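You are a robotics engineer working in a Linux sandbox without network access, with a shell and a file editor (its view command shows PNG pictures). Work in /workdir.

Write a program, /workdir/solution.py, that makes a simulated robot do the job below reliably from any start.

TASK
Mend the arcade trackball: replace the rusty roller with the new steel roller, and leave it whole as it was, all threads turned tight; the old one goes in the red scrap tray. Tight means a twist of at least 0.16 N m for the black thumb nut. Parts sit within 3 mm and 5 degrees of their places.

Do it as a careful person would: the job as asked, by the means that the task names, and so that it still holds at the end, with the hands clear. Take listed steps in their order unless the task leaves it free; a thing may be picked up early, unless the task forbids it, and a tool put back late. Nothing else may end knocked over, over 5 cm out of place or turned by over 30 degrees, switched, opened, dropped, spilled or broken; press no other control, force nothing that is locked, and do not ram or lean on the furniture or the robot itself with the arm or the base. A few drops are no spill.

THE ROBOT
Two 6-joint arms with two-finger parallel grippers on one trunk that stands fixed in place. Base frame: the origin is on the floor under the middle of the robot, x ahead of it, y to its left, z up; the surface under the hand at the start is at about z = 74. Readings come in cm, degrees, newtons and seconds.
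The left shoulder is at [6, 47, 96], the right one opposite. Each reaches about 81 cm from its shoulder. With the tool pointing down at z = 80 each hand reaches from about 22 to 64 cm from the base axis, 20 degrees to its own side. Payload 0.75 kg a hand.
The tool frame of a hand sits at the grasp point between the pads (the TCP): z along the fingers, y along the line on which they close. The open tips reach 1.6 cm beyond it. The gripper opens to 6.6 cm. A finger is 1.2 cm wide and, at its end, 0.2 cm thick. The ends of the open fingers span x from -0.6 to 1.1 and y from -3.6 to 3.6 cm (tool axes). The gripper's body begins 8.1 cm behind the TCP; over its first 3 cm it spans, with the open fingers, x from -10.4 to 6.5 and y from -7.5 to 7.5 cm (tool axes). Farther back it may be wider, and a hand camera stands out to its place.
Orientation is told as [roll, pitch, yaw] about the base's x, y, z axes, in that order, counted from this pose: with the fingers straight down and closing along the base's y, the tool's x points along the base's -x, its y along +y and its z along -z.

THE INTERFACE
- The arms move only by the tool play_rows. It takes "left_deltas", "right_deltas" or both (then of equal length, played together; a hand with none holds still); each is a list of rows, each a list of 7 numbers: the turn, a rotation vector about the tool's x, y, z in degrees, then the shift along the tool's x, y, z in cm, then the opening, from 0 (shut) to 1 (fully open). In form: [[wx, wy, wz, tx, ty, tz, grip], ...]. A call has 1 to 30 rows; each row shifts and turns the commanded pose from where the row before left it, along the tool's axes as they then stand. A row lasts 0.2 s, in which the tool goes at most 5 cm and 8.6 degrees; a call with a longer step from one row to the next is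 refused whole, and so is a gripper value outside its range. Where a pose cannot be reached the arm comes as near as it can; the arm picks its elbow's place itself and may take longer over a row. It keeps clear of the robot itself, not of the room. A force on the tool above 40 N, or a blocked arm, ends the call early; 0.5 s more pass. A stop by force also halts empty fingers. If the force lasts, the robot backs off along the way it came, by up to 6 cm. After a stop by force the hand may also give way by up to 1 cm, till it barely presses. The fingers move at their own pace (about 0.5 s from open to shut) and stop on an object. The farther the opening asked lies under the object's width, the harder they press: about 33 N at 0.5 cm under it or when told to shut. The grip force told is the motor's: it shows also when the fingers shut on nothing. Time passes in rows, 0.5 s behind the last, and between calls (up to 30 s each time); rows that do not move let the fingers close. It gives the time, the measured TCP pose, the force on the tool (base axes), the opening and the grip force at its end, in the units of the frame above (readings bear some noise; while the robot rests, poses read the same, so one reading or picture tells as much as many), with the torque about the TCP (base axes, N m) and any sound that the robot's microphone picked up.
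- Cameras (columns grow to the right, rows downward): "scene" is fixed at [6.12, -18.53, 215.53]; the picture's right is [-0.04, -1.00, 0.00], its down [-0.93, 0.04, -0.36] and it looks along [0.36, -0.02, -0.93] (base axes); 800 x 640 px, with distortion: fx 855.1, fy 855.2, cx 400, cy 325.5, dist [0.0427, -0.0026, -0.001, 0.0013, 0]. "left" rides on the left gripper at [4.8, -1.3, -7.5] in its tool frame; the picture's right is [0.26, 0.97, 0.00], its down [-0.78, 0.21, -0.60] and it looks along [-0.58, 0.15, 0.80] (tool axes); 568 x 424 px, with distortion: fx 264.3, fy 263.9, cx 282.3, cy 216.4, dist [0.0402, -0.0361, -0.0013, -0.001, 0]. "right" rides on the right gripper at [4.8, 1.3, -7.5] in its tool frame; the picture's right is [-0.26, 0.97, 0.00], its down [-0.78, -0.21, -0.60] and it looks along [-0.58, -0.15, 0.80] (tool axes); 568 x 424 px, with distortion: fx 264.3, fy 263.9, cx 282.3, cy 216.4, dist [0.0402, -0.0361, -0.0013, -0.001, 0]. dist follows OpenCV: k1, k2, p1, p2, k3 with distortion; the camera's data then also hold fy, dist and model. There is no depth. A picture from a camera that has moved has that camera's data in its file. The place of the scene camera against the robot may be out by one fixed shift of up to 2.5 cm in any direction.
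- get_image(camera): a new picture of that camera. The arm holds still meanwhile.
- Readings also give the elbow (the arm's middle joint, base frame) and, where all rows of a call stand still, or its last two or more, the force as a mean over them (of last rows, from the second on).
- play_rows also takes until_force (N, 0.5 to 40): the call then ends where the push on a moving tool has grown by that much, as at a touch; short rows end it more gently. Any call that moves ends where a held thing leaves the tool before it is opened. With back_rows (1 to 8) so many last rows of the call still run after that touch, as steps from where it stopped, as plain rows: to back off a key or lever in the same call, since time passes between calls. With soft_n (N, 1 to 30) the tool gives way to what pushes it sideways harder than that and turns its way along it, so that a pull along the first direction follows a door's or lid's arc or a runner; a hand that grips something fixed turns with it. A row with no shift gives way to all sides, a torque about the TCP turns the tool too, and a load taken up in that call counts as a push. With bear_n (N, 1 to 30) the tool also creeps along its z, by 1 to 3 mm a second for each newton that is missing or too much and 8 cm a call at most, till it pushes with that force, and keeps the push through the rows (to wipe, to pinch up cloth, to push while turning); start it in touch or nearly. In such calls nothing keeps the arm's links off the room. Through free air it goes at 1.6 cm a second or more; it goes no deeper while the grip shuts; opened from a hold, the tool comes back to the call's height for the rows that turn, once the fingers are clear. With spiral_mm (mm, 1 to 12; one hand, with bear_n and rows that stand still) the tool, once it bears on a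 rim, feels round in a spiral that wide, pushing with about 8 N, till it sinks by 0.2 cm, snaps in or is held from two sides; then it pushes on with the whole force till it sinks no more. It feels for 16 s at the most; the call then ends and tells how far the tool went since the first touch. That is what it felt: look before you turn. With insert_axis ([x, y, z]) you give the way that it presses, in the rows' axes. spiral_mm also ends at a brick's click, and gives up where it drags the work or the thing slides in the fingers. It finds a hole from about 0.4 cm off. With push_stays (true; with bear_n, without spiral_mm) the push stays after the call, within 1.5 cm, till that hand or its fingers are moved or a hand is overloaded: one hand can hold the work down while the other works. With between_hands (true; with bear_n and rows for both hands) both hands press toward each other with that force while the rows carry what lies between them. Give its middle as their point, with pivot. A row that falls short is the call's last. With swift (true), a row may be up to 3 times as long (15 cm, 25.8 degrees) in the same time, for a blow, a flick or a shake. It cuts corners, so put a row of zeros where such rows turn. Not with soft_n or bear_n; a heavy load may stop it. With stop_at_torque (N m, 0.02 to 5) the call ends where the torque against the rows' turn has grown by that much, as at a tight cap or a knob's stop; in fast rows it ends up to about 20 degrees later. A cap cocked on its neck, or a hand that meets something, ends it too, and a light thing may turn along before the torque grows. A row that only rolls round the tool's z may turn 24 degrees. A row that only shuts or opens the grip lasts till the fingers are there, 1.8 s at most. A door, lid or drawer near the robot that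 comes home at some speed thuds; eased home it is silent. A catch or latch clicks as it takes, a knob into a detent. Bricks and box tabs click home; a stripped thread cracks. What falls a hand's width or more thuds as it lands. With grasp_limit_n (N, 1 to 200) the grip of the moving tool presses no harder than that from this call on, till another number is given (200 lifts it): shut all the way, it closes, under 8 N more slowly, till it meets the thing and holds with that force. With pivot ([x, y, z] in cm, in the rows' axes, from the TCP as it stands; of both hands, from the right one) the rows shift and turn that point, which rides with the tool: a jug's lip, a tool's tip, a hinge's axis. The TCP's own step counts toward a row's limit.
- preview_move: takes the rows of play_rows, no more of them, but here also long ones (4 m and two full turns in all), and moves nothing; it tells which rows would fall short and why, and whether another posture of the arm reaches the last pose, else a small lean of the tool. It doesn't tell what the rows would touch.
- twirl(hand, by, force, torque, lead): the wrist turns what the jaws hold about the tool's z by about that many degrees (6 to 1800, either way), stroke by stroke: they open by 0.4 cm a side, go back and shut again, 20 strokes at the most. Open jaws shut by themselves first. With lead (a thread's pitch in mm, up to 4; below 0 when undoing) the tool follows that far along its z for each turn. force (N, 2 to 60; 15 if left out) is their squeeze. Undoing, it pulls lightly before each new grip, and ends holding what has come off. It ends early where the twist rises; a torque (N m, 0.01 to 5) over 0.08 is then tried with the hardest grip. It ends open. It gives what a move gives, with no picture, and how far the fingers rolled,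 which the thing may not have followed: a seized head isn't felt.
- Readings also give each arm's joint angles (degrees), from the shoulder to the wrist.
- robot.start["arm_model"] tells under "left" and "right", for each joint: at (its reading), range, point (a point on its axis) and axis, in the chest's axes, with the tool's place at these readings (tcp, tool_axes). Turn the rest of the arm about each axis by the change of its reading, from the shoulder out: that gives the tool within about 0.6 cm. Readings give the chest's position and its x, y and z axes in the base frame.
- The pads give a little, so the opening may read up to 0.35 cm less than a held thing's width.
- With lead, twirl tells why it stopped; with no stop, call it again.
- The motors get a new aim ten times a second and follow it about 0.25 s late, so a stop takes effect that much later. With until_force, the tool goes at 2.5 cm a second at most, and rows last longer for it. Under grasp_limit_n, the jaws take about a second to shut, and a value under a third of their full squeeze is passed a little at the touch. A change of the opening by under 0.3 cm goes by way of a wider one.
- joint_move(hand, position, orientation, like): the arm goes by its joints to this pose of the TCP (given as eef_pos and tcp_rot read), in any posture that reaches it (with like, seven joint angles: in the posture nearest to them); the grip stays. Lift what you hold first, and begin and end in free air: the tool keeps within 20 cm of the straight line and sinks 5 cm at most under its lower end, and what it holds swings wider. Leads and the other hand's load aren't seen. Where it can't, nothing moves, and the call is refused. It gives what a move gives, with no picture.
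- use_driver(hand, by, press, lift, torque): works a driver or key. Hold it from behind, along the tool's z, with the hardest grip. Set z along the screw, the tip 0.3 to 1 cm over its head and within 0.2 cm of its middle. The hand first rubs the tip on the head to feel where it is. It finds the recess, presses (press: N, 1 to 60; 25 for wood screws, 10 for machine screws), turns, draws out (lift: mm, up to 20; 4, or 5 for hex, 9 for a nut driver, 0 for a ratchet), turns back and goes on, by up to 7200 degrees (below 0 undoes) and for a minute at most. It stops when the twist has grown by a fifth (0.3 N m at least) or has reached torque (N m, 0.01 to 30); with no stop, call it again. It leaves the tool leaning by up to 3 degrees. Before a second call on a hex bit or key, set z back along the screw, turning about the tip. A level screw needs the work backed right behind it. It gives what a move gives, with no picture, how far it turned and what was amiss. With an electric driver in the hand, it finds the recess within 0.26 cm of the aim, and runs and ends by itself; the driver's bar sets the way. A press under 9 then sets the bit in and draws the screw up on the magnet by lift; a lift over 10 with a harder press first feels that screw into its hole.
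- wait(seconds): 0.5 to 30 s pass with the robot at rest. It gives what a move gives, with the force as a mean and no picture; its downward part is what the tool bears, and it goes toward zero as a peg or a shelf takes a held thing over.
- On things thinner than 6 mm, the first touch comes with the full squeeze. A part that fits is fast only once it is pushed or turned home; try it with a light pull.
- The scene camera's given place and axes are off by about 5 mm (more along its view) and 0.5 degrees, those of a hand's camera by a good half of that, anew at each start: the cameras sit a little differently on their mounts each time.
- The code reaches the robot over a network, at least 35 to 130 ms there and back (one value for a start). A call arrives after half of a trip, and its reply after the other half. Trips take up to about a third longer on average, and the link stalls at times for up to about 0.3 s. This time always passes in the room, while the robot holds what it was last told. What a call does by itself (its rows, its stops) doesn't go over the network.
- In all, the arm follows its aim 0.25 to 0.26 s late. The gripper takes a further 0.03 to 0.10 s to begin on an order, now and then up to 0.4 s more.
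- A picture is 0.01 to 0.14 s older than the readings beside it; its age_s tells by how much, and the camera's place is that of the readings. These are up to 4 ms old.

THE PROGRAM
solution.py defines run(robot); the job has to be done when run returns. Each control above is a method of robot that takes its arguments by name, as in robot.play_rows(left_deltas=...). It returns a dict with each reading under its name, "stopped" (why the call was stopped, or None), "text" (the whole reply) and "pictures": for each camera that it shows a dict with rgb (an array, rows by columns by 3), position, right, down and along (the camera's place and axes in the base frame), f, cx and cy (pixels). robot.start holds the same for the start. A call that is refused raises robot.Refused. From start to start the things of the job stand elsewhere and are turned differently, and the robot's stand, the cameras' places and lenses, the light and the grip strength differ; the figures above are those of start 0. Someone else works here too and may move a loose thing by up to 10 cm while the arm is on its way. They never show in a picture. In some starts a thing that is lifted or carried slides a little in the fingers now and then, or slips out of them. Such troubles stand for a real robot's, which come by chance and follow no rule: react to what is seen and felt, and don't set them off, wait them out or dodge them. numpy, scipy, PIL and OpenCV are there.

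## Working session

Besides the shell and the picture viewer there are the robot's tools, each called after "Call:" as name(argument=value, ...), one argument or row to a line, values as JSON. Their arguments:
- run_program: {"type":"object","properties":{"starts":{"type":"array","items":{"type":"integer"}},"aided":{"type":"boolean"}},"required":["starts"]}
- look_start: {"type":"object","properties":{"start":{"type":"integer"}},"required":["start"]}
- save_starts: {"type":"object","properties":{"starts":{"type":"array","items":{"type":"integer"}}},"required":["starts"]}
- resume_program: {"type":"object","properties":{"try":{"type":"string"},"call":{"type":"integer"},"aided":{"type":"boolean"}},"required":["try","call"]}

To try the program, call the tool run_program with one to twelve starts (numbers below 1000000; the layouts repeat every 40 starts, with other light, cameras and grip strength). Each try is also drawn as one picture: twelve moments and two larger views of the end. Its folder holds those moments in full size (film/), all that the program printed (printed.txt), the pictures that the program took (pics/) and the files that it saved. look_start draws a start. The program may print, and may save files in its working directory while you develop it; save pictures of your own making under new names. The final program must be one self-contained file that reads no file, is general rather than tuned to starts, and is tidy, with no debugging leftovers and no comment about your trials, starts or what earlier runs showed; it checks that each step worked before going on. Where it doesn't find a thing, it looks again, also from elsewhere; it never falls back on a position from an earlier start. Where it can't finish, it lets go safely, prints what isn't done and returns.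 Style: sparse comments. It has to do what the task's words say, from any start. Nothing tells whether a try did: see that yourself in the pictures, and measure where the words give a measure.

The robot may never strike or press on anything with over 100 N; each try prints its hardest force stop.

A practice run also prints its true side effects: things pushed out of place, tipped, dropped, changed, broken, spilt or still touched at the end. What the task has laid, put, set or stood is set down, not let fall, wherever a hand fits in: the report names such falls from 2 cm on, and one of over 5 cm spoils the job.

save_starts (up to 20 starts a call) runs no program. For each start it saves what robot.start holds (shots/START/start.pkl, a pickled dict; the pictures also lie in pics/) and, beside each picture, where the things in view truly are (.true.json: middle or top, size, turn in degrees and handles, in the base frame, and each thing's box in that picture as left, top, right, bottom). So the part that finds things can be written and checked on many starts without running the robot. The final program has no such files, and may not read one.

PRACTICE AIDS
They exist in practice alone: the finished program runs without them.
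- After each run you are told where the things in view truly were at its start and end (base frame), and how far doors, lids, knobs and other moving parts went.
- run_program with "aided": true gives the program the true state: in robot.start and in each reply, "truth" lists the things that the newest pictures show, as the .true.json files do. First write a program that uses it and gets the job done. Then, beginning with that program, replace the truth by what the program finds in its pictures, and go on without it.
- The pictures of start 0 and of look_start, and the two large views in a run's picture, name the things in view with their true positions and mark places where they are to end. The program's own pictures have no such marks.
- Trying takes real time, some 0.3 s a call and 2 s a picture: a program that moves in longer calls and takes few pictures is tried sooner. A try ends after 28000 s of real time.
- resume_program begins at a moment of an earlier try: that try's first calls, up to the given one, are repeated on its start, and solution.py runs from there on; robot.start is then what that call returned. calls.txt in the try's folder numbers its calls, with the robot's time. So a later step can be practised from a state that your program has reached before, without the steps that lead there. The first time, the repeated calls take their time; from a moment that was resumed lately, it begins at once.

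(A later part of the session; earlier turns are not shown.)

Call:
run_program(
  starts=[361,363,365,368,372,375,378,394],
)

```text
start 361: the program ran to its end; ended at 2305 s after 1467 calls; force stops 0; side effects: none; picture: runs/058_start361/film.png
truly, at the start (base frame, cm): new steel roller middle [49.8, -24.1, 75.7], turned -57.0 degrees; large yellow ball middle [46.0, -4.0, 79.6], turned -90.0 degrees; cream trackball cover middle [46.8, -4.0, 80.7], turned -90.0 degrees; black thumb nut middle [51.6, -4.0, 82.0], turned -90.0 degrees; red scrap tray top [47.5, 27.0, 75.2], turned -90.0 degrees; red scrap tray middle [47.5, 27.0, 76.0], turned -90.0 degrees; arcade trackball housing middle [46.9, -4.0, 78.3], turned -90.0 degrees; blue work board middle [53.5, -4.0, 75.4], turned -90.0 degrees
truly, at the end (base frame, cm): large yellow ball middle [46.0, -3.9, 79.6], turned -81.0 degrees; cream trackball cover middle [46.9, -4.0, 80.7], turned -91.0 degrees; black thumb nut middle [51.7, -4.0, 82.0], turned 169.0 degrees; rusty roller middle [47.5, 26.6, 76.1], turned -90.0 degrees; red scrap tray top [47.5, 27.0, 75.2], turned -90.0 degrees; red trackball ball middle [45.7, 52.6, 76.4], turned -32.0 degrees; small white dish middle [45.7, 52.6, 75.0], turned -32.0 degrees; red scrap tray middle [47.5, 27.0, 76.0], turned -90.0 degrees
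Done: find the parts
Done: take off the thumb nut
Done: take off the cover
Done: take out the ball
Done: put the rusty roller in the scrap tray
Done: seat the new roller
Done: seat the ball
Trying again, because the cover slipped out of the fingers.
Done: seat the cover
The twist on the thumb nut reads 0.27 N m.
The twist on the thumb nut reads 0.35 N m.
The twist on the thumb nut reads 0.40 N m.
Done: screw the thumb nut tight
The trackball stands 0.10 cm from its place.
Done: slide the trackball back to its place

start 363: the program ran to its end; ended at 1467 s after 905 calls; force stops 0; side effects: tb base was pushed out of place; picture: runs/058_start363/film.png
truly, at the start (base frame, cm): new steel roller middle [36.0, -23.1, 74.9], turned 103.0 degrees; large yellow ball middle [46.0, -4.0, 79.6], turned -90.0 degrees; cream trackball cover middle [46.8, -4.0, 80.7], turned -90.0 degrees; black thumb nut middle [51.6, -4.0, 82.0], turned -90.0 degrees; red scrap tray top [47.5, 27.0, 75.2], turned -90.0 degrees; arcade trackball housing middle [46.9, -4.0, 78.3], turned -90.0 degrees; blue work board middle [53.5, -4.0, 75.4], turned -90.0 degrees; red scrap tray middle [47.5, 27.0, 76.0], turned -90.0 degrees
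truly, at the end (base frame, cm): new steel roller middle [39.4, -19.8, 77.3], turned -96.0 degrees; steel roller middle [39.1, -13.7, 77.1], turned 39.0 degrees; large yellow ball middle [55.1, -22.5, 77.9], turned -110.0 degrees; cream trackball cover middle [55.9, -34.0, 76.9], turned -91.0 degrees; black thumb nut middle [51.1, -15.1, 75.5], turned 109.0 degrees; rusty roller middle [47.6, 26.7, 76.1], turned -90.0 degrees; red scrap tray top [47.5, 27.0, 75.2], turned -90.0 degrees; red trackball ball middle [45.6, 48.8, 76.4], turned 21.0 degrees; small white dish middle [45.6, 48.8, 75.0], turned 21.0 degrees; red scrap tray middle [47.5, 27.0, 76.0], turned -90.0 degrees; arcade trackball housing middle [39.8, -16.2, 78.3], turned -51.0 degrees
Done: find the parts
Done: take off the thumb nut
Trying again, because the cover slipped out of the fingers.
Done: take off the cover
Done: take out the ball
Done: put the rusty roller in the scrap tray
Trying again, because the housing is not where it was.
Stopped, because neither hand can take the new roller where it has to go. Not done: seat the new roller; seat the ball; seat the cover; screw the thumb nut tight; slide the trackball back to its place

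start 365: the program ran to its end; ended at 1938 s after 1246 calls; force stops 0; side effects: none; picture: runs/058_start365/film.png
truly, at the start (base frame, cm): new steel roller middle [43.6, -18.5, 75.7], turned -144.0 degrees; large yellow ball middle [46.0, -4.0, 79.6], turned -90.0 degrees; cream trackball cover middle [46.8, -4.0, 80.7], turned -90.0 degrees; black thumb nut middle [51.6, -4.0, 82.0], turned -90.0 degrees; red scrap tray top [47.5, 27.0, 75.2], turned -90.0 degrees; arcade trackball housing middle [46.9, -4.0, 78.3], turned -90.0 degrees; red scrap tray middle [47.5, 27.0, 76.0], turned -90.0 degrees; blue work board middle [53.5, -4.0, 75.4], turned -90.0 degrees
truly, at the end (base frame, cm): large yellow ball middle [46.1, -3.9, 79.6], turned -89.0 degrees; cream trackball cover middle [46.9, -4.0, 80.7], turned -90.0 degrees; black thumb nut middle [51.7, -3.9, 82.0], turned -30.0 degrees; rusty roller middle [47.5, 26.6, 76.1], turned -91.0 degrees; red scrap tray top [47.5, 27.0, 75.2], turned -90.0 degrees; red trackball ball middle [46.4, 51.2, 76.4], turned -16.0 degrees; small white dish middle [46.4, 51.2, 75.0], turned -16.0 degrees; red scrap tray middle [47.5, 27.0, 76.0], turned -90.0 degrees
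Done: find the parts
Done: take off the thumb nut
Done: take off the cover
Done: take out the ball
Done: put the rusty roller in the scrap tray
Done: seat the new roller
Done: seat the ball
Done: seat the cover
The twist on the thumb nut reads 0.27 N m.
The twist on the thumb nut reads 0.43 N m.
Done: screw the thumb nut tight
The trackball stands 0.04 cm from its place.
Done: slide the trackball back to its place

start 368: the program ran to its end; ended at 2041 s after 1267 calls; force stops 0; side effects: none; picture: runs/058_start368/film.png
truly, at the start (base frame, cm): new steel roller middle [55.1, -28.0, 76.1], turned 82.0 degrees; large yellow ball middle [46.0, -14.0, 79.6], turned -90.0 degrees; cream trackball cover middle [46.8, -14.0, 80.7], turned -90.0 degrees; black thumb nut middle [51.6, -14.0, 82.0], turned -90.0 degrees; red scrap tray top [47.5, 17.0, 75.2], turned -90.0 degrees; arcade trackball housing middle [46.9, -14.0, 78.3], turned -90.0 degrees; red scrap tray middle [47.5, 17.0, 76.0], turned -90.0 degrees; blue work board middle [53.5, -14.0, 75.4], turned -90.0 degrees; red trackball ball middle [48.0, 38.0, 76.4], turned -25.0 degrees; small white dish middle [48.0, 38.0, 75.0], turned -25.0 degrees
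truly, at the end (base frame, cm): new steel roller middle [43.4, -15.9, 77.1], turned -90.0 degrees; steel roller middle [47.8, -11.5, 77.1], turned 0.0 degrees; large yellow ball middle [46.0, -14.1, 79.6], turned -89.0 degrees; cream trackball cover middle [46.9, -14.1, 80.7], turned -90.0 degrees; rusty roller middle [47.5, 16.8, 76.1], turned -91.0 degrees; red scrap tray top [47.5, 17.0, 75.2], turned -90.0 degrees; red trackball ball middle [48.0, 38.0, 76.4], turned -25.0 degrees; small white dish middle [48.0, 38.0, 75.0], turned -25.0 degrees; arcade trackball housing middle [46.8, -14.1, 78.3], turned -90.0 degrees; red scrap tray middle [47.5, 17.0, 76.0], turned -90.0 degrees
Done: find the parts
Done: take off the thumb nut
Done: take off the cover
Done: take out the ball
Done: put the rusty roller in the scrap tray
Done: seat the new roller
Done: seat the ball
Done: seat the cover
The twist on the thumb nut reads 0.33 N m.
The twist on the thumb nut reads 0.44 N m.
Done: screw the thumb nut tight
The trackball stands 0.11 cm from its place.
Done: slide the trackball back to its place

start 372: the program ran to its end; ended at 1972 s after 1334 calls; force stops 0; side effects: none; picture: runs/058_start372/film.png
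truly, at the start (base frame, cm): new steel roller middle [44.3, -13.9, 75.7], turned -84.0 degrees; large yellow ball middle [46.0, -4.0, 79.6], turned -90.0 degrees; cream trackball cover middle [46.8, -4.0, 80.7], turned -90.0 degrees; black thumb nut middle [51.6, -4.0, 82.0], turned -90.0 degrees; red scrap tray top [47.5, 27.0, 75.2], turned -90.0 degrees; arcade trackball housing middle [46.9, -4.0, 78.3], turned -90.0 degrees; blue work board middle [53.5, -4.0, 75.4], turned -90.0 degrees; red scrap tray middle [47.5, 27.0, 76.0], turned -90.0 degrees
truly, at the end (base frame, cm): new steel roller middle [43.5, -5.7, 77.1], turned -90.0 degrees; steel roller middle [47.9, -1.3, 77.1], turned 0.0 degrees; large yellow ball middle [46.0, -3.8, 79.6], turned -92.0 degrees; cream trackball cover middle [46.8, -3.9, 80.7], turned -90.0 degrees; black thumb nut middle [51.6, -3.8, 82.0], turned -30.0 degrees; rusty roller middle [47.6, 26.5, 76.1], turned -91.0 degrees; red scrap tray top [47.5, 27.0, 75.2], turned -90.0 degrees; red trackball ball middle [47.1, 48.6, 76.4], turned 13.0 degrees; small white dish middle [47.1, 48.6, 75.0], turned 13.0 degrees; red scrap tray middle [47.5, 27.0, 76.0], turned -90.0 degrees
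Done: find the parts
Done: take off the thumb nut
Done: take off the cover
Done: take out the ball
Done: put the rusty roller in the scrap tray
Done: seat the new roller
Done: seat the ball
Done: seat the cover
The twist on the thumb nut reads 0.40 N m.
The twist on the thumb nut reads 0.39 N m.
Done: screw the thumb nut tight
The trackball stands 0.08 cm from its place.
Done: slide the trackball back to its place

start 375: the program ran to its end; ended at 1873 s after 1214 calls; force stops 0; side effects: none; picture: runs/058_start375/film.png
truly, at the start (base frame, cm): new steel roller middle [35.4, -0.8, 74.9], turned 37.0 degrees; large yellow ball middle [46.0, -4.0, 79.6], turned -90.0 degrees; cream trackball cover middle [46.8, -4.0, 80.7], turned -90.0 degrees; black thumb nut middle [51.6, -4.0, 82.0], turned -90.0 degrees; red scrap tray top [47.5, 27.0, 75.2], turned -90.0 degrees; arcade trackball housing middle [46.9, -4.0, 78.3], turned -90.0 degrees; red scrap tray middle [47.5, 27.0, 76.0], turned -90.0 degrees; blue work board middle [53.5, -4.0, 75.4], turned -90.0 degrees
truly, at the end (base frame, cm): large yellow ball middle [46.1, -3.8, 79.6], turned -82.0 degrees; cream trackball cover middle [46.9, -3.9, 80.7], turned -90.0 degrees; black thumb nut middle [51.7, -3.8, 82.0], turned -148.0 degrees; rusty roller middle [47.5, 26.7, 76.1], turned -89.0 degrees; red scrap tray top [47.5, 27.0, 75.2], turned -90.0 degrees; red trackball ball middle [47.1, 48.4, 76.4], turned -2.0 degrees; small white dish middle [47.1, 48.4, 75.0], turned -2.0 degrees; red scrap tray middle [47.5, 27.0, 76.0], turned -90.0 degrees
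Done: find the parts
Done: take off the thumb nut
Done: take off the cover
Done: take out the ball
Done: put the rusty roller in the scrap tray
Done: seat the new roller
Done: seat the ball
Done: seat the cover
The twist on the thumb nut reads 0.28 N m.
The twist on the thumb nut reads 0.39 N m.
Done: screw the thumb nut tight
The trackball stands 0.16 cm from its place.
Done: slide the trackball back to its place

start 378: the program ran to its end; ended at 1868 s after 1221 calls; force stops 0; side effects: none; picture: runs/058_start378/film.png
truly, at the start (base frame, cm): new steel roller middle [39.1, -23.7, 75.5], turned 177.0 degrees; large yellow ball middle [46.0, -9.0, 79.6], turned -90.0 degrees; cream trackball cover middle [46.8, -9.0, 80.7], turned -90.0 degrees; black thumb nut middle [51.6, -9.0, 82.0], turned -90.0 degrees; red scrap tray top [47.5, 22.0, 75.2], turned -90.0 degrees; red scrap tray middle [47.5, 22.0, 76.0], turned -90.0 degrees; arcade trackball housing middle [46.9, -9.0, 78.3], turned -90.0 degrees; blue work board middle [53.5, -9.0, 75.4], turned -90.0 degrees; red trackball ball middle [43.7, 41.1, 76.4], turned 1.0 degrees
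truly, at the end (base frame, cm): new steel roller middle [43.5, -10.8, 77.1], turned -90.0 degrees; steel roller middle [47.9, -6.4, 77.1], turned 0.0 degrees; large yellow ball middle [46.0, -8.9, 79.6], turned -87.0 degrees; cream trackball cover middle [46.9, -8.9, 80.7], turned -90.0 degrees; black thumb nut middle [51.6, -9.0, 82.0], turned -91.0 degrees; rusty roller middle [47.5, 21.7, 76.1], turned -90.0 degrees; red scrap tray top [47.5, 22.0, 75.2], turned -90.0 degrees; red trackball ball middle [43.7, 41.1, 76.4], turned 1.0 degrees; small white dish middle [43.7, 41.1, 75.0], turned 1.0 degrees; red scrap tray middle [47.5, 22.0, 76.0], turned -90.0 degrees
Done: find the parts
Done: take off the thumb nut
Done: take off the cover
Done: take out the ball
Done: put the rusty roller in the scrap tray
Done: seat the new roller
Done: seat the ball
Done: seat the cover
Trying again, because the thumb nut is not where it was.
The twist on the thumb nut reads 0.40 N m.
The twist on the thumb nut reads 0.39 N m.
Done: screw the thumb nut tight
The trackball stands 0.12 cm from its place.
Done: slide the trackball back to its place

start 394: the program ran to its end; ended at 2038 s after 1347 calls; force stops 0; side effects: none; picture: runs/058_start394/film.png
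truly, at the start (base frame, cm): new steel roller middle [52.8, -25.8, 75.7], turned -175.0 degrees; large yellow ball middle [46.0, -4.0, 79.6], turned -90.0 degrees; cream trackball cover middle [46.8, -4.0, 80.7], turned -90.0 degrees; black thumb nut middle [51.6, -4.0, 82.0], turned -90.0 degrees; red scrap tray top [47.5, 27.0, 75.2], turned -90.0 degrees; arcade trackball housing middle [46.9, -4.0, 78.3], turned -90.0 degrees; red scrap tray middle [47.5, 27.0, 76.0], turned -90.0 degrees; blue work board middle [53.5, -4.0, 75.4], turned -90.0 degrees
truly, at the end (base frame, cm): steel roller middle [47.9, -1.3, 77.1], turned -1.0 degrees; large yellow ball middle [46.0, -3.8, 79.6], turned 50.0 degrees; cream trackball cover middle [46.8, -3.9, 80.7], turned -91.0 degrees; black thumb nut middle [51.6, -3.9, 82.0], turned -33.0 degrees; rusty roller middle [47.5, 26.6, 76.1], turned -90.0 degrees; red scrap tray top [47.5, 27.0, 75.2], turned -90.0 degrees; red scrap tray middle [47.5, 27.0, 76.0], turned -90.0 degrees; red trackball ball middle [50.8, 50.7, 76.4], turned -26.0 degrees; small white dish middle [50.8, 50.7, 75.0], turned -26.0 degrees
Done: find the parts
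Done: take off the thumb nut
Done: take off the cover
Done: take out the ball
Done: put the rusty roller in the scrap tray
Done: seat the new roller
Done: seat the ball
Done: seat the cover
The twist on the thumb nut reads 0.48 N m.
The twist on the thumb nut reads 0.43 N m.
Done: screw the thumb nut tight
The trackball stands 0.12 cm from its place.
Done: slide the trackball back to its place
```

```bash
cd /workdir && sed -n 1,30p solution.py && sed -n 1275,1601p solution.py
```

```text
"""Replaces the rusty roller of the arcade trackball.

Lengths are in cm, angles in degrees. Poses are 4x4 matrices in the work frame: its origin lies
on the work board under the seated ball, x points to the stud and z up.
"""
import contextlib
import functools
import itertools

import cv2
import numpy as np
from scipy.spatial.transform import Rotation

inv = np.linalg.inv
norm = np.linalg.norm
X, Y, Z = np.eye(3)
HOME = np.eye(4)
FINGERS_DOWN = np.diag([-1.0, 1.0, -1.0])
TABLE_HEIGHT = 74
TRIES = 12


class Stuck(Exception):
    """A step could not be done."""


class Mishap(Stuck):
    """A step went wrong in a way that another try may mend."""


        tool = self.hover(arm, host, seat, 1.4)
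        arm.go(raised(tool, 0.08), 0.11, pace=0.25, tries=3)
        self.release(arm, thing.opening)
        thing.pose = host.pose @ seat

    def slide(self, part, goal, rocking=()):
        """Drags the whole assembly over the board, by the grasp on a part that has the farthest to go.

        Turning it to and fro by the rocking angles keeps friction from holding it short of the goal.
        """
        ways = np.array([norm(apply(goal @ tool, PINCH) - apply(part.pose @ tool, PINCH)) for tool, _ in part.grasps])
        costs = self.grasp_costs(part, part.pose)
        arm, hold = self.choose(part, costs + 60 * (ways < ways.max() - 0.01))
        self.reach_for(arm, part, hold)
        if abs(arm.grip(0, grasp_limit_n=FULL_GRIP) - part.width) > 0.5:
            raise Mishap(f'the fingers missed the {part.name}')
        grasp = inv(part.pose) @ arm.pose
        arm.move(goal @ grasp, pace=0.2)
        for angle in rocking:
            arm.follow(arm.line(arm.pose, goal @ flat((0, 0, 0), angle) @ grasp, 0.3), fine=True)
        arm.settle(goal @ grasp, 0.05, tries=5, fine=bool(rocking))
        self.note(part, goal)
        self.release(arm, part.opening)
        self.find(part)

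    def let_go(self):
        """Empties the working hand: a load is set down at a free place."""
        arm = self.working
        if self.held:
            self.place(arm, self.board, self.spare_seat(self.held))
        elif arm and arm.opening < FULL_OPENING:
            self.release(arm, arm.width + 0.8)

    def persist(self, attempt, *things):
        """Repeats an attempt until it succeeds; after a mishap it lets go and finds the things anew."""
        upset = False
        for _ in range(TRIES):
            try:
                if upset:
                    self.let_go()
                    for thing in things:
                        if thing is not self.board and not self.is_covered(thing):
                            self.find(thing)
                upset = False
                if attempt():
                    return
            except Mishap as mishap:
                print(f'Trying again, because {mishap}.')
                upset = True
        raise Stuck(f'{TRIES} tries failed')

    def route(self, thing, host, seat):
        """Arm, hold, host and seat for a thing's next move: straight there, or first to where it can be taken anew."""
        goal = host.pose @ seat
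        here, there = self.grasp_costs(thing, thing.pose), self.grasp_costs(thing, goal)
        if isinstance(thing, Roller) and (here + there).min() > here.min() + there.min() + 35:
            middle = (self.right.shoulder + self.left.shoulder) / 2 + self.right.base[:3, :3] @ X * 35
            goal = self.free_spot(thing, middle * [1, 1, 0], heading(goal[:3, 0]), self.arms)
            host, seat, there = self.board, inv(self.board.pose) @ goal, self.grasp_costs(thing, goal)
        return (*self.choose(thing, here, there), host, seat)

    def bring(self, thing, host, seat, within):
        """Moves a thing onto a seat of a host, until it is seen to sit there."""
        def attempt():
            target = host, seat
            if self.is_covered(host):
                self.set_aside(thing)
                self.find(host)
            if not self.held:
                arm, hold, *target = self.route(thing, host, seat)
                thing.errand = thing.pose, host.pose @ seat
                self.pick(arm, thing, hold)
            self.place(self.working, *target)
            views = self.find(thing)
            if target[0] is self.tray:
                self.find(host)
            elif target[0] is self.housing and not self.is_covered(host):
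                self.track(host, views)
            return thing.distance_from(host.pose @ seat) < within

        self.unmount(thing)
        self.persist(attempt, thing, host)
        thing.errand = ()

    def set_aside(self, thing):
        self.bring(thing, self.board, self.spare_seat(thing), 2.5)


# ---------------------------------------------------------------- the job

THREAD_PITCH, THREAD_TURNS = 0.1, 5.7
GENTLE_GRIP = 15
# The hand leads the sinking nut by this much, so that it holds the trackball down.
BEARING_DOWN = 0.3
# Twists in N m. The joints' friction adds to the reading, so more than the asked 0.16 is wanted:
# the peak twist once, or the firm twist over some degrees if something slips.
SEAT_TWIST, FIRM_TWIST, PEAK_TWIST = 0.16, 0.25, 0.38


class Swivel:
    """A hand that swings to and fro about the nut's axis; `middle` is its pose at angle zero in the nut's frame."""

    def __init__(self, arm, nut, middle):
        self.arm, self.nut, self.middle, self.angle = arm, nut, middle, 0
        lean = norm(swing(-Z, middle[:3, 2]))
        self.limit = np.interp(lean, (0, 4, 10, 20), (70, 50, 38, 27))

    def pose(self, angle, height=0.0):
        return self.nut.pose @ flat(Z * height, angle) @ self.middle

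    def to(self, angle, height=0.0, touching=True):
        angles = np.linspace(self.angle, angle, int(abs(angle - self.angle) / 7) + 2)[1:]
        self.arm.follow([self.pose(between, height) for between in angles], fine=True, touching=touching)
        self.angle = angle

    def regrip(self, angle, force):
        self.arm.grip(Nut.opening)
        self.to(angle, touching=False)
        self.arm.settle(self.pose(angle), 0.1, tries=4, fine=True)
        if abs(self.arm.grip(0, grasp_limit_n=force) - Nut.width) > 0.3:
            raise Mishap('the fingers missed the thumb nut')
        self.arm.hold = inv(self.arm.pose) @ self.nut.pose


class Job(Bench):
    """Takes the trackball apart, swaps the roller and puts it together again."""
    turns = 0.0
    empty_seat = None

    def on_stud(self, turns):
        return raised(self.cover.pose @ Cover.nut_seat, np.clip(turns, 0, THREAD_TURNS) * THREAD_PITCH)

    def nut_is_on(self):
        if self.nut.distance_from(self.on_stud(self.turns)) > 0.5:
            self.unmount(self.nut)
        return self.nut in self.assembly

    def nut_hold(self, *poses):
        poses = raised(self.on_stud(0), 1), *poses
        return self.choose(self.nut, *[self.grasp_costs(self.nut, pose) for pose in poses])

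    def reach_nut(self):
        self.nut.pose = self.on_stud(self.turns)
        arm, hold = self.nut_hold()
        return Swivel(arm, self.nut, self.reach_for(arm, self.nut, hold, self.cover))

    def strokes(self, way):
        """Turns the nut about once round, up (1) or down (-1) its thread, pausing after each stroke."""
        hand = self.reach_nut()
        for _ in range(int(np.ceil(170 / hand.limit))):
            hand.regrip(-way * hand.limit, FULL_GRIP if way > 0 and self.turns < 0.2 else GENTLE_GRIP)
            self.turns += way * hand.limit / 180
            self.nut.pose = self.on_stud(self.turns)
            hand.to(way * hand.limit, 0 if way > 0 else -BEARING_DOWN)
            yield hand
        self.release(hand.arm, Nut.opening)

    def comes_free(self, arm):
        """Pulls lightly on the held nut and watches whether the cover stays behind."""
        def over_cover():
            return apply(inv(self.fit(self.cover, [arm.look()], self.cover.pose, TUMBLING)[0]) @ arm.pose, PINCH)[2]

        arm.grip(0, grasp_limit_n=FULL_GRIP)
        before, start, joints = over_cover(), arm.pose, arm.goal
        for lift in np.arange(0.3, 1.8, 0.15):
            arm.follow([raised(start, lift)], fine=True, touching=True)
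            if (arm.pose - start)[2, 3] > 0.4:
                break
        if over_cover() - before > 0.25:
            self.unmount(self.nut)
            arm.load = self.nut
        else:
            arm.drive([joints], touching=True)
        return arm.load is self.nut

    def loosen_nut(self):
        while self.nut_is_on():
            if self.turns > 2 * THREAD_TURNS:
                raise Stuck('the thumb nut does not come off')
            if self.turns > THREAD_TURNS - 1.2:
                self.look_round()
            for hand in self.strokes(1):
                if self.turns > THREAD_TURNS and self.comes_free(hand.arm):
                    break
        return True

    def start_nut(self, offset):
        """Presses the nut on the stud and turns it. Tells whether the thread has taken."""
        if not self.held:
            arm, hold = self.nut_hold(self.nut.pose)
            self.pick(arm, self.nut, hold)
        arm = self.working
        tool = self.hover(arm, self.cover, frame(offset + Z * THREAD_TURNS * THREAD_PITCH) @ Cover.nut_seat, 1)
        loose = Nut()
        loose.pose = tool @ arm.hold
        hand = Swivel(arm, loose, inv(arm.hold))
        hand.angle = min(hand.limit, 45)
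        # A jerk of the thread may stop the arm; the pull tells either way whether it has taken.
        with contextlib.suppress(Mishap):
            arm.go(hand.pose(hand.angle, 0.4), 0.04, pace=0.4)
            for height in (0.1, -0.2, -0.5):
                hand.to(hand.angle, height)
            hand.to(-hand.angle, -0.5)
        arm.load = None
        if self.comes_free(arm):
            return False
        self.release(arm, Nut.opening)
        self.turns = THREAD_TURNS - 0.2
        self.mount(self.nut, self.cover, inv(self.cover.pose) @ self.on_stud(self.turns))
        return True

    def wrench(self):
        """Turns the nut on in small steps with the hardest grip. Tells whether it has come tight."""
        hand, firm, tight = self.reach_nut(), 0, False
        hand.regrip(min(hand.limit, 30), FULL_GRIP)
        while not tight and hand.angle > -hand.limit:
            hand.to(hand.angle - (1 if hand.arm.torque > SEAT_TWIST else 2.5))
            firm += hand.arm.torque > FIRM_TWIST
            tight = hand.arm.torque > PEAK_TWIST or firm > 8
        print(f'The twist on the thumb nut reads {hand.arm.torque:.2f} N m.')
        self.release(hand.arm, Nut.opening)
        return tight

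    def tighten_nut(self):
        """Runs the nut down with a grip that slips before it is tight, tightens it and sees if it is down."""
        while self.turns > 0.3:
            for hand in self.strokes(-1):
                if hand.arm.torque > SEAT_TWIST and self.turns < 1:
                    self.turns = 0
        if not any(self.wrench() and self.wrench() for _ in range(20)):
            raise Stuck('the thumb nut does not come tight')
        pose, share = self.fit(self.nut, self.find(self.cover), self.on_stud(0), TUMBLING)
        if share < GOOD_FIT:
            raise Mishap('the thumb nut is not where it was')
        self.turns = (pose - self.on_stud(0))[2, 3] / THREAD_PITCH
        return self.turns < 3

    def unscrew_nut(self):
        self.persist(self.loosen_nut, self.cover, self.nut)
        self.set_aside(self.nut)

    def screw_nut(self):
        offsets = itertools.cycle([np.zeros(3)] * 2 + circle(0.15, 0, 4) + circle(0.25, 0, 6))
        self.persist(lambda: (self.nut_is_on() or any(self.start_nut(next(offsets)) for _ in range(3)))
                     and self.tighten_nut(), self.cover, self.nut)

    def rest_ball(self):
        if norm((self.new.pose - self.ring.pose)[:2, 3]) < 9:
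            self.set_aside(self.new)
        self.bring(self.ball, self.ring, Ring.seat, 0.5)

    def scrap_roller(self):
        views = self.find(self.housing)
        body = np.linspace(-X, X, 9) * 1.5
        rust = [colour_at(views, 'rust', apply(self.housing.pose @ seat, body)).mean() for seat in Housing.roller_seats]
        if max(rust) < 0.3:
            raise Stuck('neither roller looks rusty')
        self.empty_seat = Housing.roller_seats[np.argmax(rust)]
        self.mount(self.sound, self.housing, Housing.roller_seats[np.argmin(rust)])
        self.mount(self.old, self.housing, self.empty_seat)
        yaw = heading((inv(self.tray.pose) @ self.old.pose)[:3, 0])
        self.bring(self.old, self.tray, flat(Z * Tray.deck, yaw) @ Roller.resting, 3)

    def make_room(self):
        """Draws the open housing a little away from the new roller if it is in the hand's way."""
        back, costs = self.housing.pose @ frame(X * -1.9), []
        for pose in (back, self.housing.pose):
            self.note(self.housing, pose)
            costs.append(self.grasp_costs(self.new, self.new.pose).min())
        if costs[0] < costs[1] - 25 and norm(back[:2, 3]) < 3:
            self.slide(self.housing, back)
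        return True

    def seat_roller(self):
        self.persist(self.make_room, self.housing)
        self.install(self.new, self.empty_seat)

    def install(self, thing, seat):
        self.find(self.housing)
        self.bring(thing, self.housing, seat, 0.25)
        self.mount(thing, self.housing, seat)

    def creep(self):
        """How far the housing has carried any of its parts from where they belong on the board."""
        return max(norm((part.pose - inv(self.housing.pose) @ part.pose)[:2, 3]) for part in self.assembly)

    def square_up(self):
        """Slides the trackball back to where it stood, if it has crept."""
        for _ in range(6):
            if self.creep() > 0.17:
                self.slide(self.cover, HOME @ Housing.cover_seat, rocking=(6, -6, 5, -5, 4, -3, 1.5, 0))
        print(f'The trackball stands {self.creep():.2f} cm from its place.')
        return self.creep() < 1

    def steps(self):
        return [('find the parts', self.survey),
                ('take off the thumb nut', self.unscrew_nut),
                ('take off the cover', lambda: self.set_aside(self.cover)),
                ('take out the ball', self.rest_ball),
                ('put the rusty roller in the scrap tray', self.scrap_roller),
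                ('seat the new roller', self.seat_roller),
                ('seat the ball', lambda: self.install(self.ball, Housing.ball_seat)),
                ('seat the cover', lambda: self.install(self.cover, Housing.cover_seat)),
                ('screw the thumb nut tight', self.screw_nut),
                ('slide the trackball back to its place', lambda: self.persist(self.square_up, self.cover))]

    def clear_hands(self):
        self.let_go()
        if self.working:
            self.park(self.working)
        return True


def run(robot):
    job = Job(robot)
    steps = job.steps()
    try:
        while steps:
            steps[0][1]()
            print('Done:', steps.pop(0)[0])
            job.look_round()
    except Exception as trouble:
        print(f'Stopped, because {trouble}. Not done:', '; '.join(name for name, _ in steps))
    try:
        job.persist(job.clear_hands)
    except (Stuck, robot.Refused) as trouble:
        print(f'The hands could not be drawn back, because {trouble}.')
```

View /workdir/runs/058_start363/film.png

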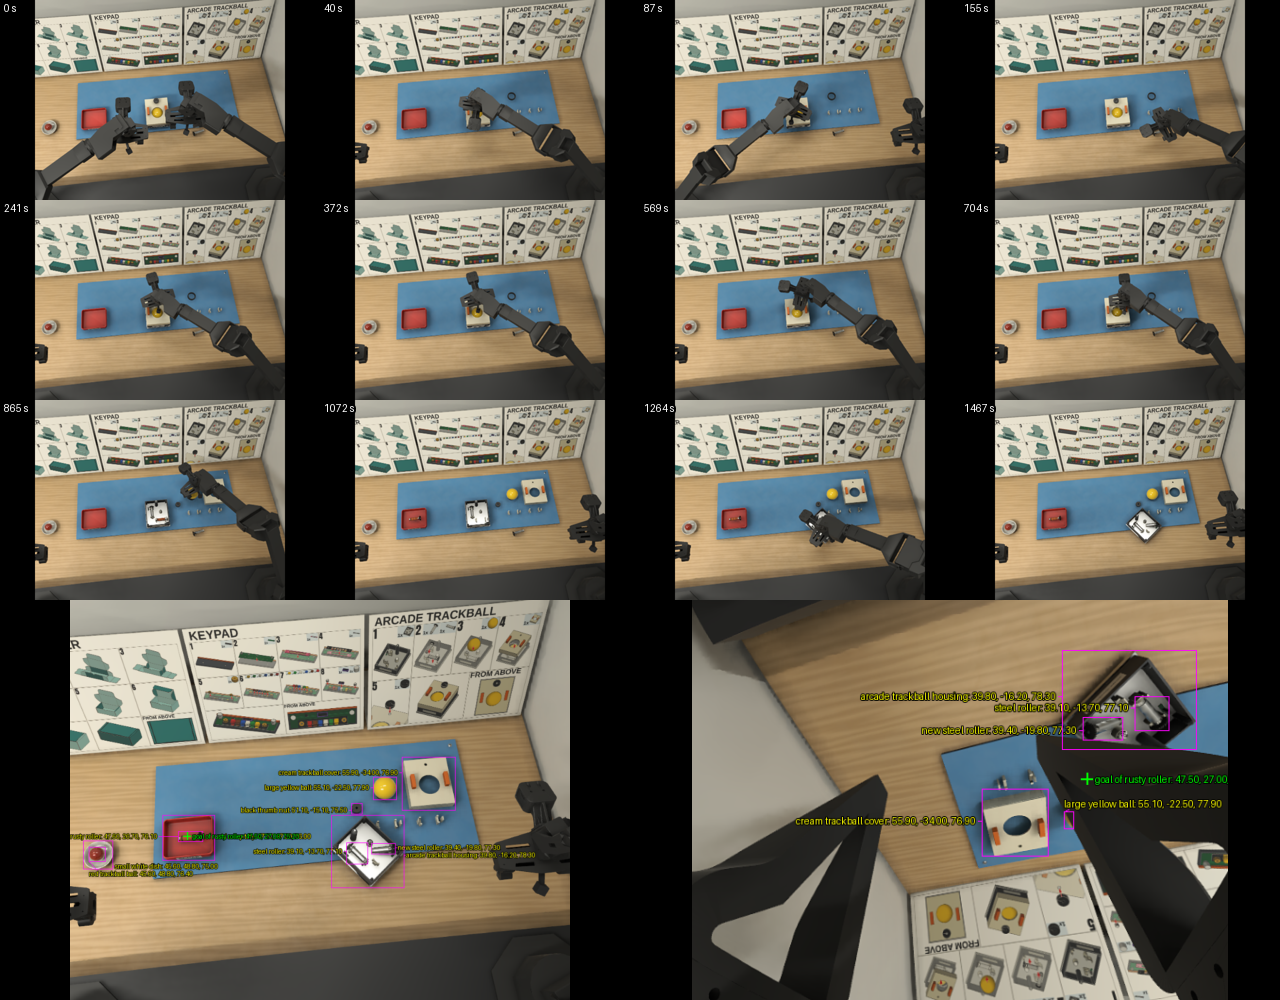

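```bash
cd /workdir && ls runs/058_start363 && ls runs/058_start363/pics | grep png | tail -90 | tr '\n' ' ' && echo && wc -l runs/058_start363/calls.txt && tail -5 runs/058_start363/calls.txt | cut -c1-400; ls dev src
```

```text
calls.txt
film
film.png
pics
printed.txt
solution.py
608_right.png 611_right.png 614_right.png 617_right.png 621_right.png 624_right.png 627_right.png 634_right.png 643_right.png 650_right.png 661_left.png 664_left.png 667_left.png 671_left.png 677_left.png 686_left.png 694_left.png 705_left.png 708_left.png 711_left.png 714_left.png 717_left.png 720_left.png 725_right.png 728_right.png 731_right.png 734_right.png 737_right.png 740_right.png 743_right.png 746_right.png 758_right.png 775_right.png 786_right.png 789_right.png 793_right.png 801_right.png 804_right.png 808_right.png 811_scene.png 814_right.png 817_right.png 820_right.png 823_right.png 826_right.png 829_right.png 832_right.png 835_right.png 838_right.png 841_right.png 844_right.png 847_right.png 850_right.png 854_right.png 857_right.png 860_right.png 863_right.png 866_right.png 869_right.png 872_right.png 875_right.png 878_right.png 881_right.png 884_right.png 887_scene.png 890_left.png 893_left.png 897_right.png 900_right.png 903_right.png 906_right.png 909_right.png 912_right.png 915_right.png 919_left.png 922_left.png 925_left.png 930_right.png 933_right.png 936_right.png 939_scene.png 942_left.png 945_left.png 949_right.png 952_right.png 955_right.png 958_right.png 961_right.png 964_right.png 967_right.png 
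905 runs/058_start363/calls.txt
901 1456.0 s get_image
902 1459.5 s play_rows
903 1460.5 s play_rows
904 1460.5 s get_image
905 1466.8 s play_rows
dev:
a3.py
a4.py
a5.py
a6.py
base0.py
col1.py
cov1.pkl
cov1.py
d1.py
d2.py
d3.py
d4.py
d5.py
d6.py
dbg.py
drop.py
e1.py
e2.py
e3.py
ed.py
fake.py
fing.pkl
fing1.py
fing2.py
h1.py
hooks.py
id1.py
kin1.py
kin2.py
kin3.py
kin4.py
last_open.py
m1.py
m10.py
m11.py
m12.py
m13.py
m14.py
m2.py
m20.py
m21.py
m22.py
m23.py
m24.py
m25.py
m26.py
m3.py
m4.py
m5.py
m6.py
m7.py
m8.py
m9.py
mk.py
mont.py
mount.pkl
moves.py
n1.py
n2.py
n3.py
n4.py
n5.py
n6.py
n7.py
n8.py
o.py
refind.py
rock.py
sl.py
stat.py
t1.py
tq.py
ts.py
ts2.py
v0.py

src:
a_geom.py
b_parts.py
c_vision.py
d_arm.py
e_bench.py
f_job.py
```

```bash
cd /workdir && sed -n 886,1280p solution.py
```

```text
# ---------------------------------------------------------------- the bench

CLUTTER_HEIGHT = 2.2
PARKED_AHEAD = 20
TOO_AWKWARD = 130
GOOD_FIT = 0.42


class Bench:
    """Knows where things are, and moves them about without touching others."""

    def __init__(self, robot):
        self.robot = robot
        self.right, self.left = self.arms = Arm(robot, 'right'), Arm(robot, 'left')
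        self.board, self.tray, self.ring, self.housing = Board(), Tray(), Ring(), Housing()
        self.cover, self.ball, self.nut = Cover(), Ball(), Nut()
        self.old, self.new = Roller('rusty roller', 'rust'), Roller('new roller', 'steel')
        self.sound = Roller('sound roller', 'steel')
        self.things = [self.tray, self.ring, self.housing, self.cover, self.ball, self.nut,
                       self.old, self.new, self.sound]
        self.assembly = [self.housing]
        self.working = self.scene_camera = self.chart = None

    @property
    def held(self):
        return self.working and self.working.load

    def bodies(self, *without):
        return [(thing.shapes, thing.pose) for thing in self.things if thing.pose is not None and thing not in without]

    def ground(self, points):
        inside = (np.abs(apply(inv(self.board.pose), points)[..., :2]) < self.board.shapes[0].half[:2]).all(-1)
        return np.where(inside, 0, -self.board.thickness)

    def level(self, points, *without):
        """Height of the ground under points, or of the deck of a thing that stands there."""
        level = self.ground(points)
        for thing in self.things:
            if thing.deck is not None and thing.pose is not None and thing not in without:
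                outer = thing.shapes[0]
                over = (np.abs(apply(inv(thing.pose), points) - outer.centre) < outer.half)[..., :2].all(-1)
                level = np.where(over, np.maximum(level, thing.pose[2, 3] + thing.deck), level)
        return level

    def holds_assembly(self, thing):
        return thing in self.assembly and thing.deck is not None

    def is_covered(self, thing):
        lid = {self.housing: self.cover, self.ring: self.ball}.get(thing)
        return lid is not None and norm((lid.pose - thing.pose)[:2, 3]) < 4

    def note(self, thing, pose):
        """Records where a thing is; assembled parts shift together."""
        shift = pose @ inv(thing.pose)
        for other in self.assembly if self.holds_assembly(thing) else [thing]:
            other.pose = shift @ other.pose

    def mount(self, thing, host, seat):
        thing.pose = host.pose @ seat
        self.assembly.append(thing)

    def unmount(self, thing):
        self.assembly = [part for part in self.assembly if part is not thing]

    def nearest(self, point):
        return min(self.arms, key=lambda arm: (arm.load is None, norm(point - arm.shoulder)))

    # ---- getting to know the place

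    def scene(self, earlier=None, ahead=PARKED_AHEAD):
        """A view from the fixed camera; an earlier picture fills in what the dark arms hide."""
        for arm in self.arms:
            self.park(arm, ahead)
        picture = dict(self.robot.get_image(camera='scene')['pictures']['scene'])
        if earlier:
            hidden = 0.85 * np.max(earlier['rgb'], axis=2) > np.max(picture['rgb'], axis=2)
            picture['rgb'] = np.where(hidden[..., None], earlier['rgb'], picture['rgb'])
        view = View(picture)
        if self.scene_camera is not None:
            view.T = self.scene_camera
        return view

    def find_trackball(self):
        """Gives a view that shows the closed trackball, and its cover's pose in the robot's base frame."""
        picture, table = self.robot.start['pictures']['scene'], lambda _: TABLE_HEIGHT + Board.thickness
        for ahead, enough in ((PARKED_AHEAD, 0.6), (36, 0.5), (50, GOOD_FIT)):
            view = self.scene(picture, ahead)
            score, pose = search([view], TRACKBALL_SIGNS, (45, 0), 45, table, range(0, 360, 6), step=0.4)[0]
            pose, share = fit_part([view], Cover.shapes, pose @ Housing.cover_seat, SLIDING, reaches=(8, 5, 3, 2))
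            if score > 0.1 and share > enough:
                return view, pose
            picture = view.lens
        raise Stuck('the trackball was not found')

    def survey(self):
        scene, pose = self.find_trackball()
        self.right.base = self.left.base = Housing.cover_seat @ inv(pose)
        self.scene_camera = scene.T = self.right.base @ scene.T
        self.housing.pose = HOME
        self.mount(self.ball, self.housing, Housing.ball_seat)
        self.mount(self.cover, self.housing, Housing.cover_seat)
        self.mount(self.nut, self.cover, Cover.nut_seat)
        pose = search([scene], Board.signs, (0, 0), 30, lambda _: 0, Board.yaws, step=0.5)[0][1]
        self.board.pose = fit_part([scene], Board.shapes, pose, SLIDING, self.bodies(), (8, 5, 3, 2))[0]
        self.park(self.left)
        views = [*self.calibrate(self.right, [((3, -14, 0), 27, 50, 0), ((8, -24, 0), 27, -20, -15),
                                              ((-8, -12, 0), 26, -20, -10)]),
                 *self.calibrate(self.left, [((5, 14, 0), 25, -40, 0), ((3, 28, 0), 27, 20, -15),
                                             ((-8, 12, 0), 24, 20, -10)])]
        self.chart = Chart(self.ground)
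        self.chart.add_thing(self.housing)
        for view in views:
            self.chart.add_view(view)
        for thing in (self.tray, self.ring, self.new):
            self.find(thing, [pose for _, pose in self.spot(thing, [scene, *views], (0, 0), 42)])

    def calibrate(self, arm, surroundings):
        """Looks at the closed trackball from many sides to learn how the arm's readings are off."""
        top, mirror = np.array([0, 0, 6.8]), 1 if arm is self.right else -1
        stations = [(top, distance, roll * mirror, pitch) for distance, roll, pitch in
                    ((24, -20, 0), (20, 45, 0), (19, -75, 0), (16, -130, 0), (16, -20, 15), (16, 120, -5))]
        views, marks = [], []
        for point, distance, roll, pitch in stations + surroundings:
            view = self.look_at(arm, np.array(point, float), distance, roll, pitch)
            views.append(view)
            arm.fit_mount(views)
            if len(views) <= 3:
                marks += self.sight_trackball(arm.place_camera(view), top)
                arm.fit_to_marks(marks)
            if len(views) == 3:
                arm.fit_to_edges(views, self.assembly, self.board)
        if arm.fit_to_edges(views, self.assembly, self.board) < 0.5:
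            raise Stuck(f'the pictures of the {arm.side} hand do not agree with its readings')
        return views

    def sight_trackball(self, view, top):
        expected, scale = view.project(top), view.pixels_per_cm(top)
        area = np.pi * (2.3 * scale) ** 2
        balls = [c for c, a in view.blobs('yellow') if 0.3 * area < a < 2.5 * area and norm(c - expected) < 130]
        marks = [(view, top, pixel) for pixel in balls[:1]]
        for bar in Cover.bars * len(marks):
            point = apply(self.cover.pose, bar.centre)
            near = view.project(point) + balls[0] - expected
            marks += [(view, point, c) for c, _ in view.blobs('orange', area / 10) if norm(c - near) < 2.5 * scale][:1]
        return marks

    # ---- finding things

    def spot(self, thing, views, centre, reach):
        """Places where a thing seems to lie, with their scores, best first."""
        def level(points):
            return (thing.pose - thing.resting)[2, 3] if fixed else self.level(points, thing) + perch

        fixed, found = self.holds_assembly(thing), []
        others = self.bodies(*self.assembly) if fixed else self.bodies(thing)
        for perch in (0,) if fixed else thing.perches:
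            found += search(views, thing.signs, centre, reach, level, thing.yaws, others)
        found.sort(key=lambda place: -place[0])
        return [(score, pose @ thing.resting) for score, pose in found[:6] if score > 0.08]

    def fit(self, thing, views, guess, freedom):
        fits = [fit_part(views, thing.shapes, guess, freedom, self.bodies(), reaches)
                for reaches in ((14, 8, 5, 3, 2), (4, 3, 2))]
        return max(fits, key=lambda fit: fit[1])

    def track(self, thing, views):
        """Corrects a thing's pose by a little. Tells whether it was seen there."""
        pose, share = self.fit(thing, views, thing.pose, SLIDING)
        if share > GOOD_FIT:
            self.note(thing, pose)
        return share > GOOD_FIT

    def inspect(self, thing, guess):
        """Looks for a thing from three sides near a guessed pose. Gives the views if it is found."""
        for _ in range(2):
            point, arm = guess[:3, 3], self.nearest(guess[:3, 3])
            distance = 13 + thing.shapes[0].half.max()
            views = [self.look_at(arm, point, distance, roll) for roll in (70, 0, -70)]
            for view in views:
                self.chart.add_view(view)
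            leads = [(0.7, guess), *[(0.3, pose) for pose in thing.errand], *self.spot(thing, views, point, 12)]
            freedom = SLIDING if thing in self.assembly else thing.freedom
            fits = [(score, *self.fit(thing, views, pose, freedom)) for score, pose in leads]
            _, guess, share = max(fits, key=lambda fit: fit[0] * max(fit[2] - GOOD_FIT, 0))
            if share < GOOD_FIT:
                break
            if norm(guess[:3, 3] - point) < 3:
                thing.pose = guess if thing.pose is None else thing.pose
                self.note(thing, guess)
                self.chart.add_thing(thing)
                return views
        return None

    def find(self, thing, guesses=None):
        """Gets a thing's exact pose, searching ever more widely if it is not where it should be."""
        def leads():
            yield from [thing.pose] if guesses is None else guesses
            centre = (HOME if thing.pose is None else thing.pose)[:3, 3] * [1, 1, 0]
            for spread in (9, 25):
                views = [self.scene()]
                for point in (centre + [x * 8, y * spread, 0] for y in (1, 0, -1) for x in (-1, 1)):
                    views.append(self.look_at(self.nearest(point), point, 26, 0, -10))
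                yield from (pose for _, pose in self.spot(thing, views, centre, 2 * spread))

        for guess in leads():
            views = self.inspect(thing, guess)
            if views:
                return views
        raise Stuck(f'the {thing.name} was not found')

    def look_round(self):
        """Makes sure that the loose parts still lie where they were last seen."""
        for thing in (self.cover, self.ball, self.new, self.nut):
            point = thing.pose[:3, 3]
            if thing not in self.assembly and not self.track(thing, [self.look_at(self.nearest(point), point, 18)]):
                self.find(thing)

    # ---- moving about

    def room(self, points, *without):
        """Distance of points from the nearest known thing."""
        flat_points = points.reshape(-1, 3)
        room = np.full(len(flat_points), 9.0)
        for shapes, T in self.bodies(*without):
            local = apply(inv(T), flat_points)
            near = np.flatnonzero((np.abs(local - shapes[0].centre) < shapes[0].half.max() + 4).all(1))
            for shape in shapes:
                if shape.solid:
                    room[near] = np.minimum(room[near], shape.distance(local[near]))
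        return room.reshape(points.shape[:-1])

    def is_free(self, arm, poses, margin=1.2):
        points = hand_points(max(arm.width, arm.opening))
        if arm.load:
            points = np.r_[points, apply(arm.hold, arm.load.surface())]
        points = apply_each(poses, points)
        return min(self.room(points, arm.load).min(), points[..., 2].min() - CLUTTER_HEIGHT) > margin

    def park(self, arm, ahead=PARKED_AHEAD):
        goal = frame(arm.shoulder, arm.base[:3, :3]) @ frame((ahead, -0.15 * arm.points[1][1], 7), hand_axes(0))
        if arm is self.working:
            self.travel(arm, goal)
            self.working = None
        else:
            arm.move(goal)

    def travel(self, arm, goal):
        """Goes up just high enough to pass over everything, across, and down to the goal."""
        if self.working not in (None, arm):
            self.park(self.working)
        self.working, start = arm, arm.pose
        for level in np.arange(min(start[2, 3], goal[2, 3]), 32, 0.7):
            up, over = (raised(pose, max(level - pose[2, 3], 0)) for pose in (start, goal))
            if self.is_free(arm, [up, *arm.line(up, over, 1.0)]):
                break
        arm.move(up, over, goal, pace=1.2 if arm.load else 2.5)

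    def look_at(self, arm, point, distance, roll=0, pitch=0):
        arm.opening = FULL_OPENING
        for farther in range(20):
            pose = arm.viewpoint(point, distance + farther, arm.bearing(point) + roll, pitch)
            if self.is_free(arm, pose, 1.5) and arm.clears_stand(pose[:3, 3], -2):
                break
        try:
            self.travel(arm, pose)
        except Mishap as mishap:
            print(f'Looking from elsewhere, because {mishap}.')
        return arm.look()

    # ---- choosing how to hold things and where to put them

    def costs(self, arm, thing, tools, limit=TOO_AWKWARD):
        """How awkward and how cramped each of an array of tool poses is."""
        def least_room(tools):
            points = apply_each(tools, hand_points(thing.opening))
            height = points[..., 2] - self.ground(points)
            unknown = np.maximum(self.chart.room(points), height - CLUTTER_HEIGHT)
            return np.min([self.room(points, thing), height + 0.15, unknown], axis=(0, 2))

        costs = arm.strain(tools)
        possible = costs < limit
        if possible.any():
            costs[possible] += 150 * np.maximum(0.35 - least_room(tools[possible]), 0)
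        return costs

    def stance(self, arm, thing, pose, hold):
        """The best tool pose that has a thing, held in this way, at a pose."""
        tools = pose @ thing.spins @ inv(hold)
        costs = self.costs(arm, thing, tools)
        if costs.min() > TOO_AWKWARD + 20:
            raise Mishap(f'the {arm.side} hand cannot get at the {thing.name} there')
        return tools[costs.argmin()]

    def grasp_costs(self, thing, pose):
        """The cost of each arm (rows) holding a thing at a pose by each of its grasps (columns)."""
        grasps, penalties = (np.array(column, float) for column in zip(*thing.grasps))
        costs = np.full((len(self.arms), len(grasps)), float(TOO_AWKWARD))
        for (arm, best), spin in itertools.product(zip(self.arms, costs), thing.spins):
            best[:] = np.minimum(best, self.costs(arm, thing, pose @ spin @ grasps, best))
        return costs + penalties / 2

    def choose(self, thing, *costs):
        """The arm and the hold that suit all these grasp costs best."""
        total = np.where(np.max(costs, axis=0) < TOO_AWKWARD, sum(costs), np.inf)
        if np.isinf(total.min()):
            raise Stuck(f'neither hand can take the {thing.name} where it has to go')
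        arm, grasp = np.unravel_index(total.argmin(), total.shape)
        return self.arms[arm], inv(thing.grasps[grasp][0])

    def free_spot(self, thing, near, yaw, arms):
        """A resting pose close to a point, in easy reach of the arms, with room for fingers all round."""
        spots = np.array(list(itertools.product(range(-40, 41), range(-40, 41), [0.0])))
        spots[:, 2] = self.ground(spots)
        outline = apply(flat((0, 0, 0), yaw), thing.surface(2)) * [1, 1, 0] + Z * 0.5
        reach = np.array([norm((spots - arm.shoulder)[:, :2], axis=1) for arm in arms])
        off_board = (spots[:, 2] < 0) * 3 * norm(outline, axis=1).max()
        costs = norm(spots - near, axis=1) + 5 * np.maximum(np.abs(reach - 43) - 13, 0).max(0) + off_board
        for spot in spots[np.argsort(costs + 500 * ~arms[0].clears_stand(spots, 3))]:
            if self.chart.room(spot + outline).min() > 2 and self.room(spot + outline, thing).min() > 3.5 \
                    and (self.level(spot + outline + 1.5 * np.sign(outline), thing) == spot[2]).all():
                return flat(spot, yaw) @ thing.resting
        raise Stuck(f'there is no free place for the {thing.name}')

    def spare_seat(self, thing):
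        point = thing.pose[:3, 3] * [1, 1, 0]
        return inv(self.board.pose) @ self.free_spot(thing, point, heading(thing.pose[:3, 0]), [self.nearest(point)])

    # ---- handling

    def standoff(self, pose, depth):
        """A tool pose drawn back along the fingers by a depth, or until they have room to open."""
        fingers = np.vstack([hand_points(opening) for opening in np.linspace(0, FULL_OPENING, 5)])
        while depth < 12 and self.room(apply(pose, fingers - Z * depth)).min() < 0.8:
            depth += 0.5
        return pose @ frame(Z * -depth)

    def reach_for(self, arm, thing, hold, guide=None):
        """Brings the open fingers round a thing, checking on the way where it (or its guide) is."""
        guide = guide or thing
        grasp = inv(thing.pose) @ self.stance(arm, thing, thing.pose, hold)
        arm.opening = FULL_OPENING
        self.travel(arm, self.standoff(thing.pose @ grasp, 5))
        for depth in (-1.8, 0):
            if not self.track(guide, [arm.look()]):
                raise Mishap(f'the {guide.name} is not where it was')
            arm.grip(thing.opening)
            arm.go(thing.pose @ grasp @ frame(Z * depth), 0.08, pace=0.4 - depth / 4)
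        return grasp

    def pick(self, arm, thing, hold):
        self.reach_for(arm, thing, hold)
        if abs(arm.grip(0, grasp_limit_n=FULL_GRIP) - thing.width) > 0.3:
            thing.shun(hold)
            raise Mishap(f'the fingers missed the {thing.name}')
        arm.load, arm.hold = thing, inv(arm.pose) @ thing.pose
        arm.move(raised(arm.pose, 1.5), pace=0.4)

    def check_hold(self, arm, view):
        """Sees how the load really sits in the fingers."""
        thing, pivot = arm.load, arm.pose @ frame(PINCH)
        fits = []
        for angle, slide in itertools.product((0, -15, 15, -35, 35), (0, 0.5)):
            guess = pivot @ twist([0, angle, 0, 0, 0, slide]) @ inv(pivot) @ arm.pose @ arm.hold
            fits.append(fit_part([view], thing.shapes, guess, PINCHED, self.bodies(), pivot=pivot))
        pose, share = max(fits, key=lambda fit: fit[1] + 0.15 * (fit is fits[0]))
        if share > GOOD_FIT:
            thing.pose, arm.hold = pose, inv(arm.pose) @ pose

    def hover(self, arm, host, seat, height):
        """Brings the load exactly over a seat. Gives the tool pose that would have it seated."""
        thing = arm.load
        self.travel(arm, raised(self.stance(arm, thing, host.pose @ seat, arm.hold), height + 2))
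        for _ in range(2):
            view = arm.look()
            self.check_hold(arm, view)
            if host is not self.board and len(view.outline(host.shapes, host.pose, self.bodies())[0]) > 40:
                if not self.track(host, [view]):
                    raise Mishap(f'the {host.name} is not where it was')
            tool = self.stance(arm, thing, host.pose @ seat, arm.hold)
            arm.go(raised(tool, height), 0.05, pace=0.6)
        return tool

    def release(self, arm, opening):
        arm.load = None
        arm.grip(max(opening, arm.width))
        arm.move(self.standoff(arm.pose, 3.5), pace=0.7)

    def place(self, arm, host, seat):
        thing = arm.load
        tool = self.hover(arm, host, seat, 1.4)
        arm.go(raised(tool, 0.08), 0.11, pace=0.25, tries=3)
        self.release(arm, thing.opening)
        thing.pose = host.pose @ seat

    def slide(self, part, goal, rocking=()):
```

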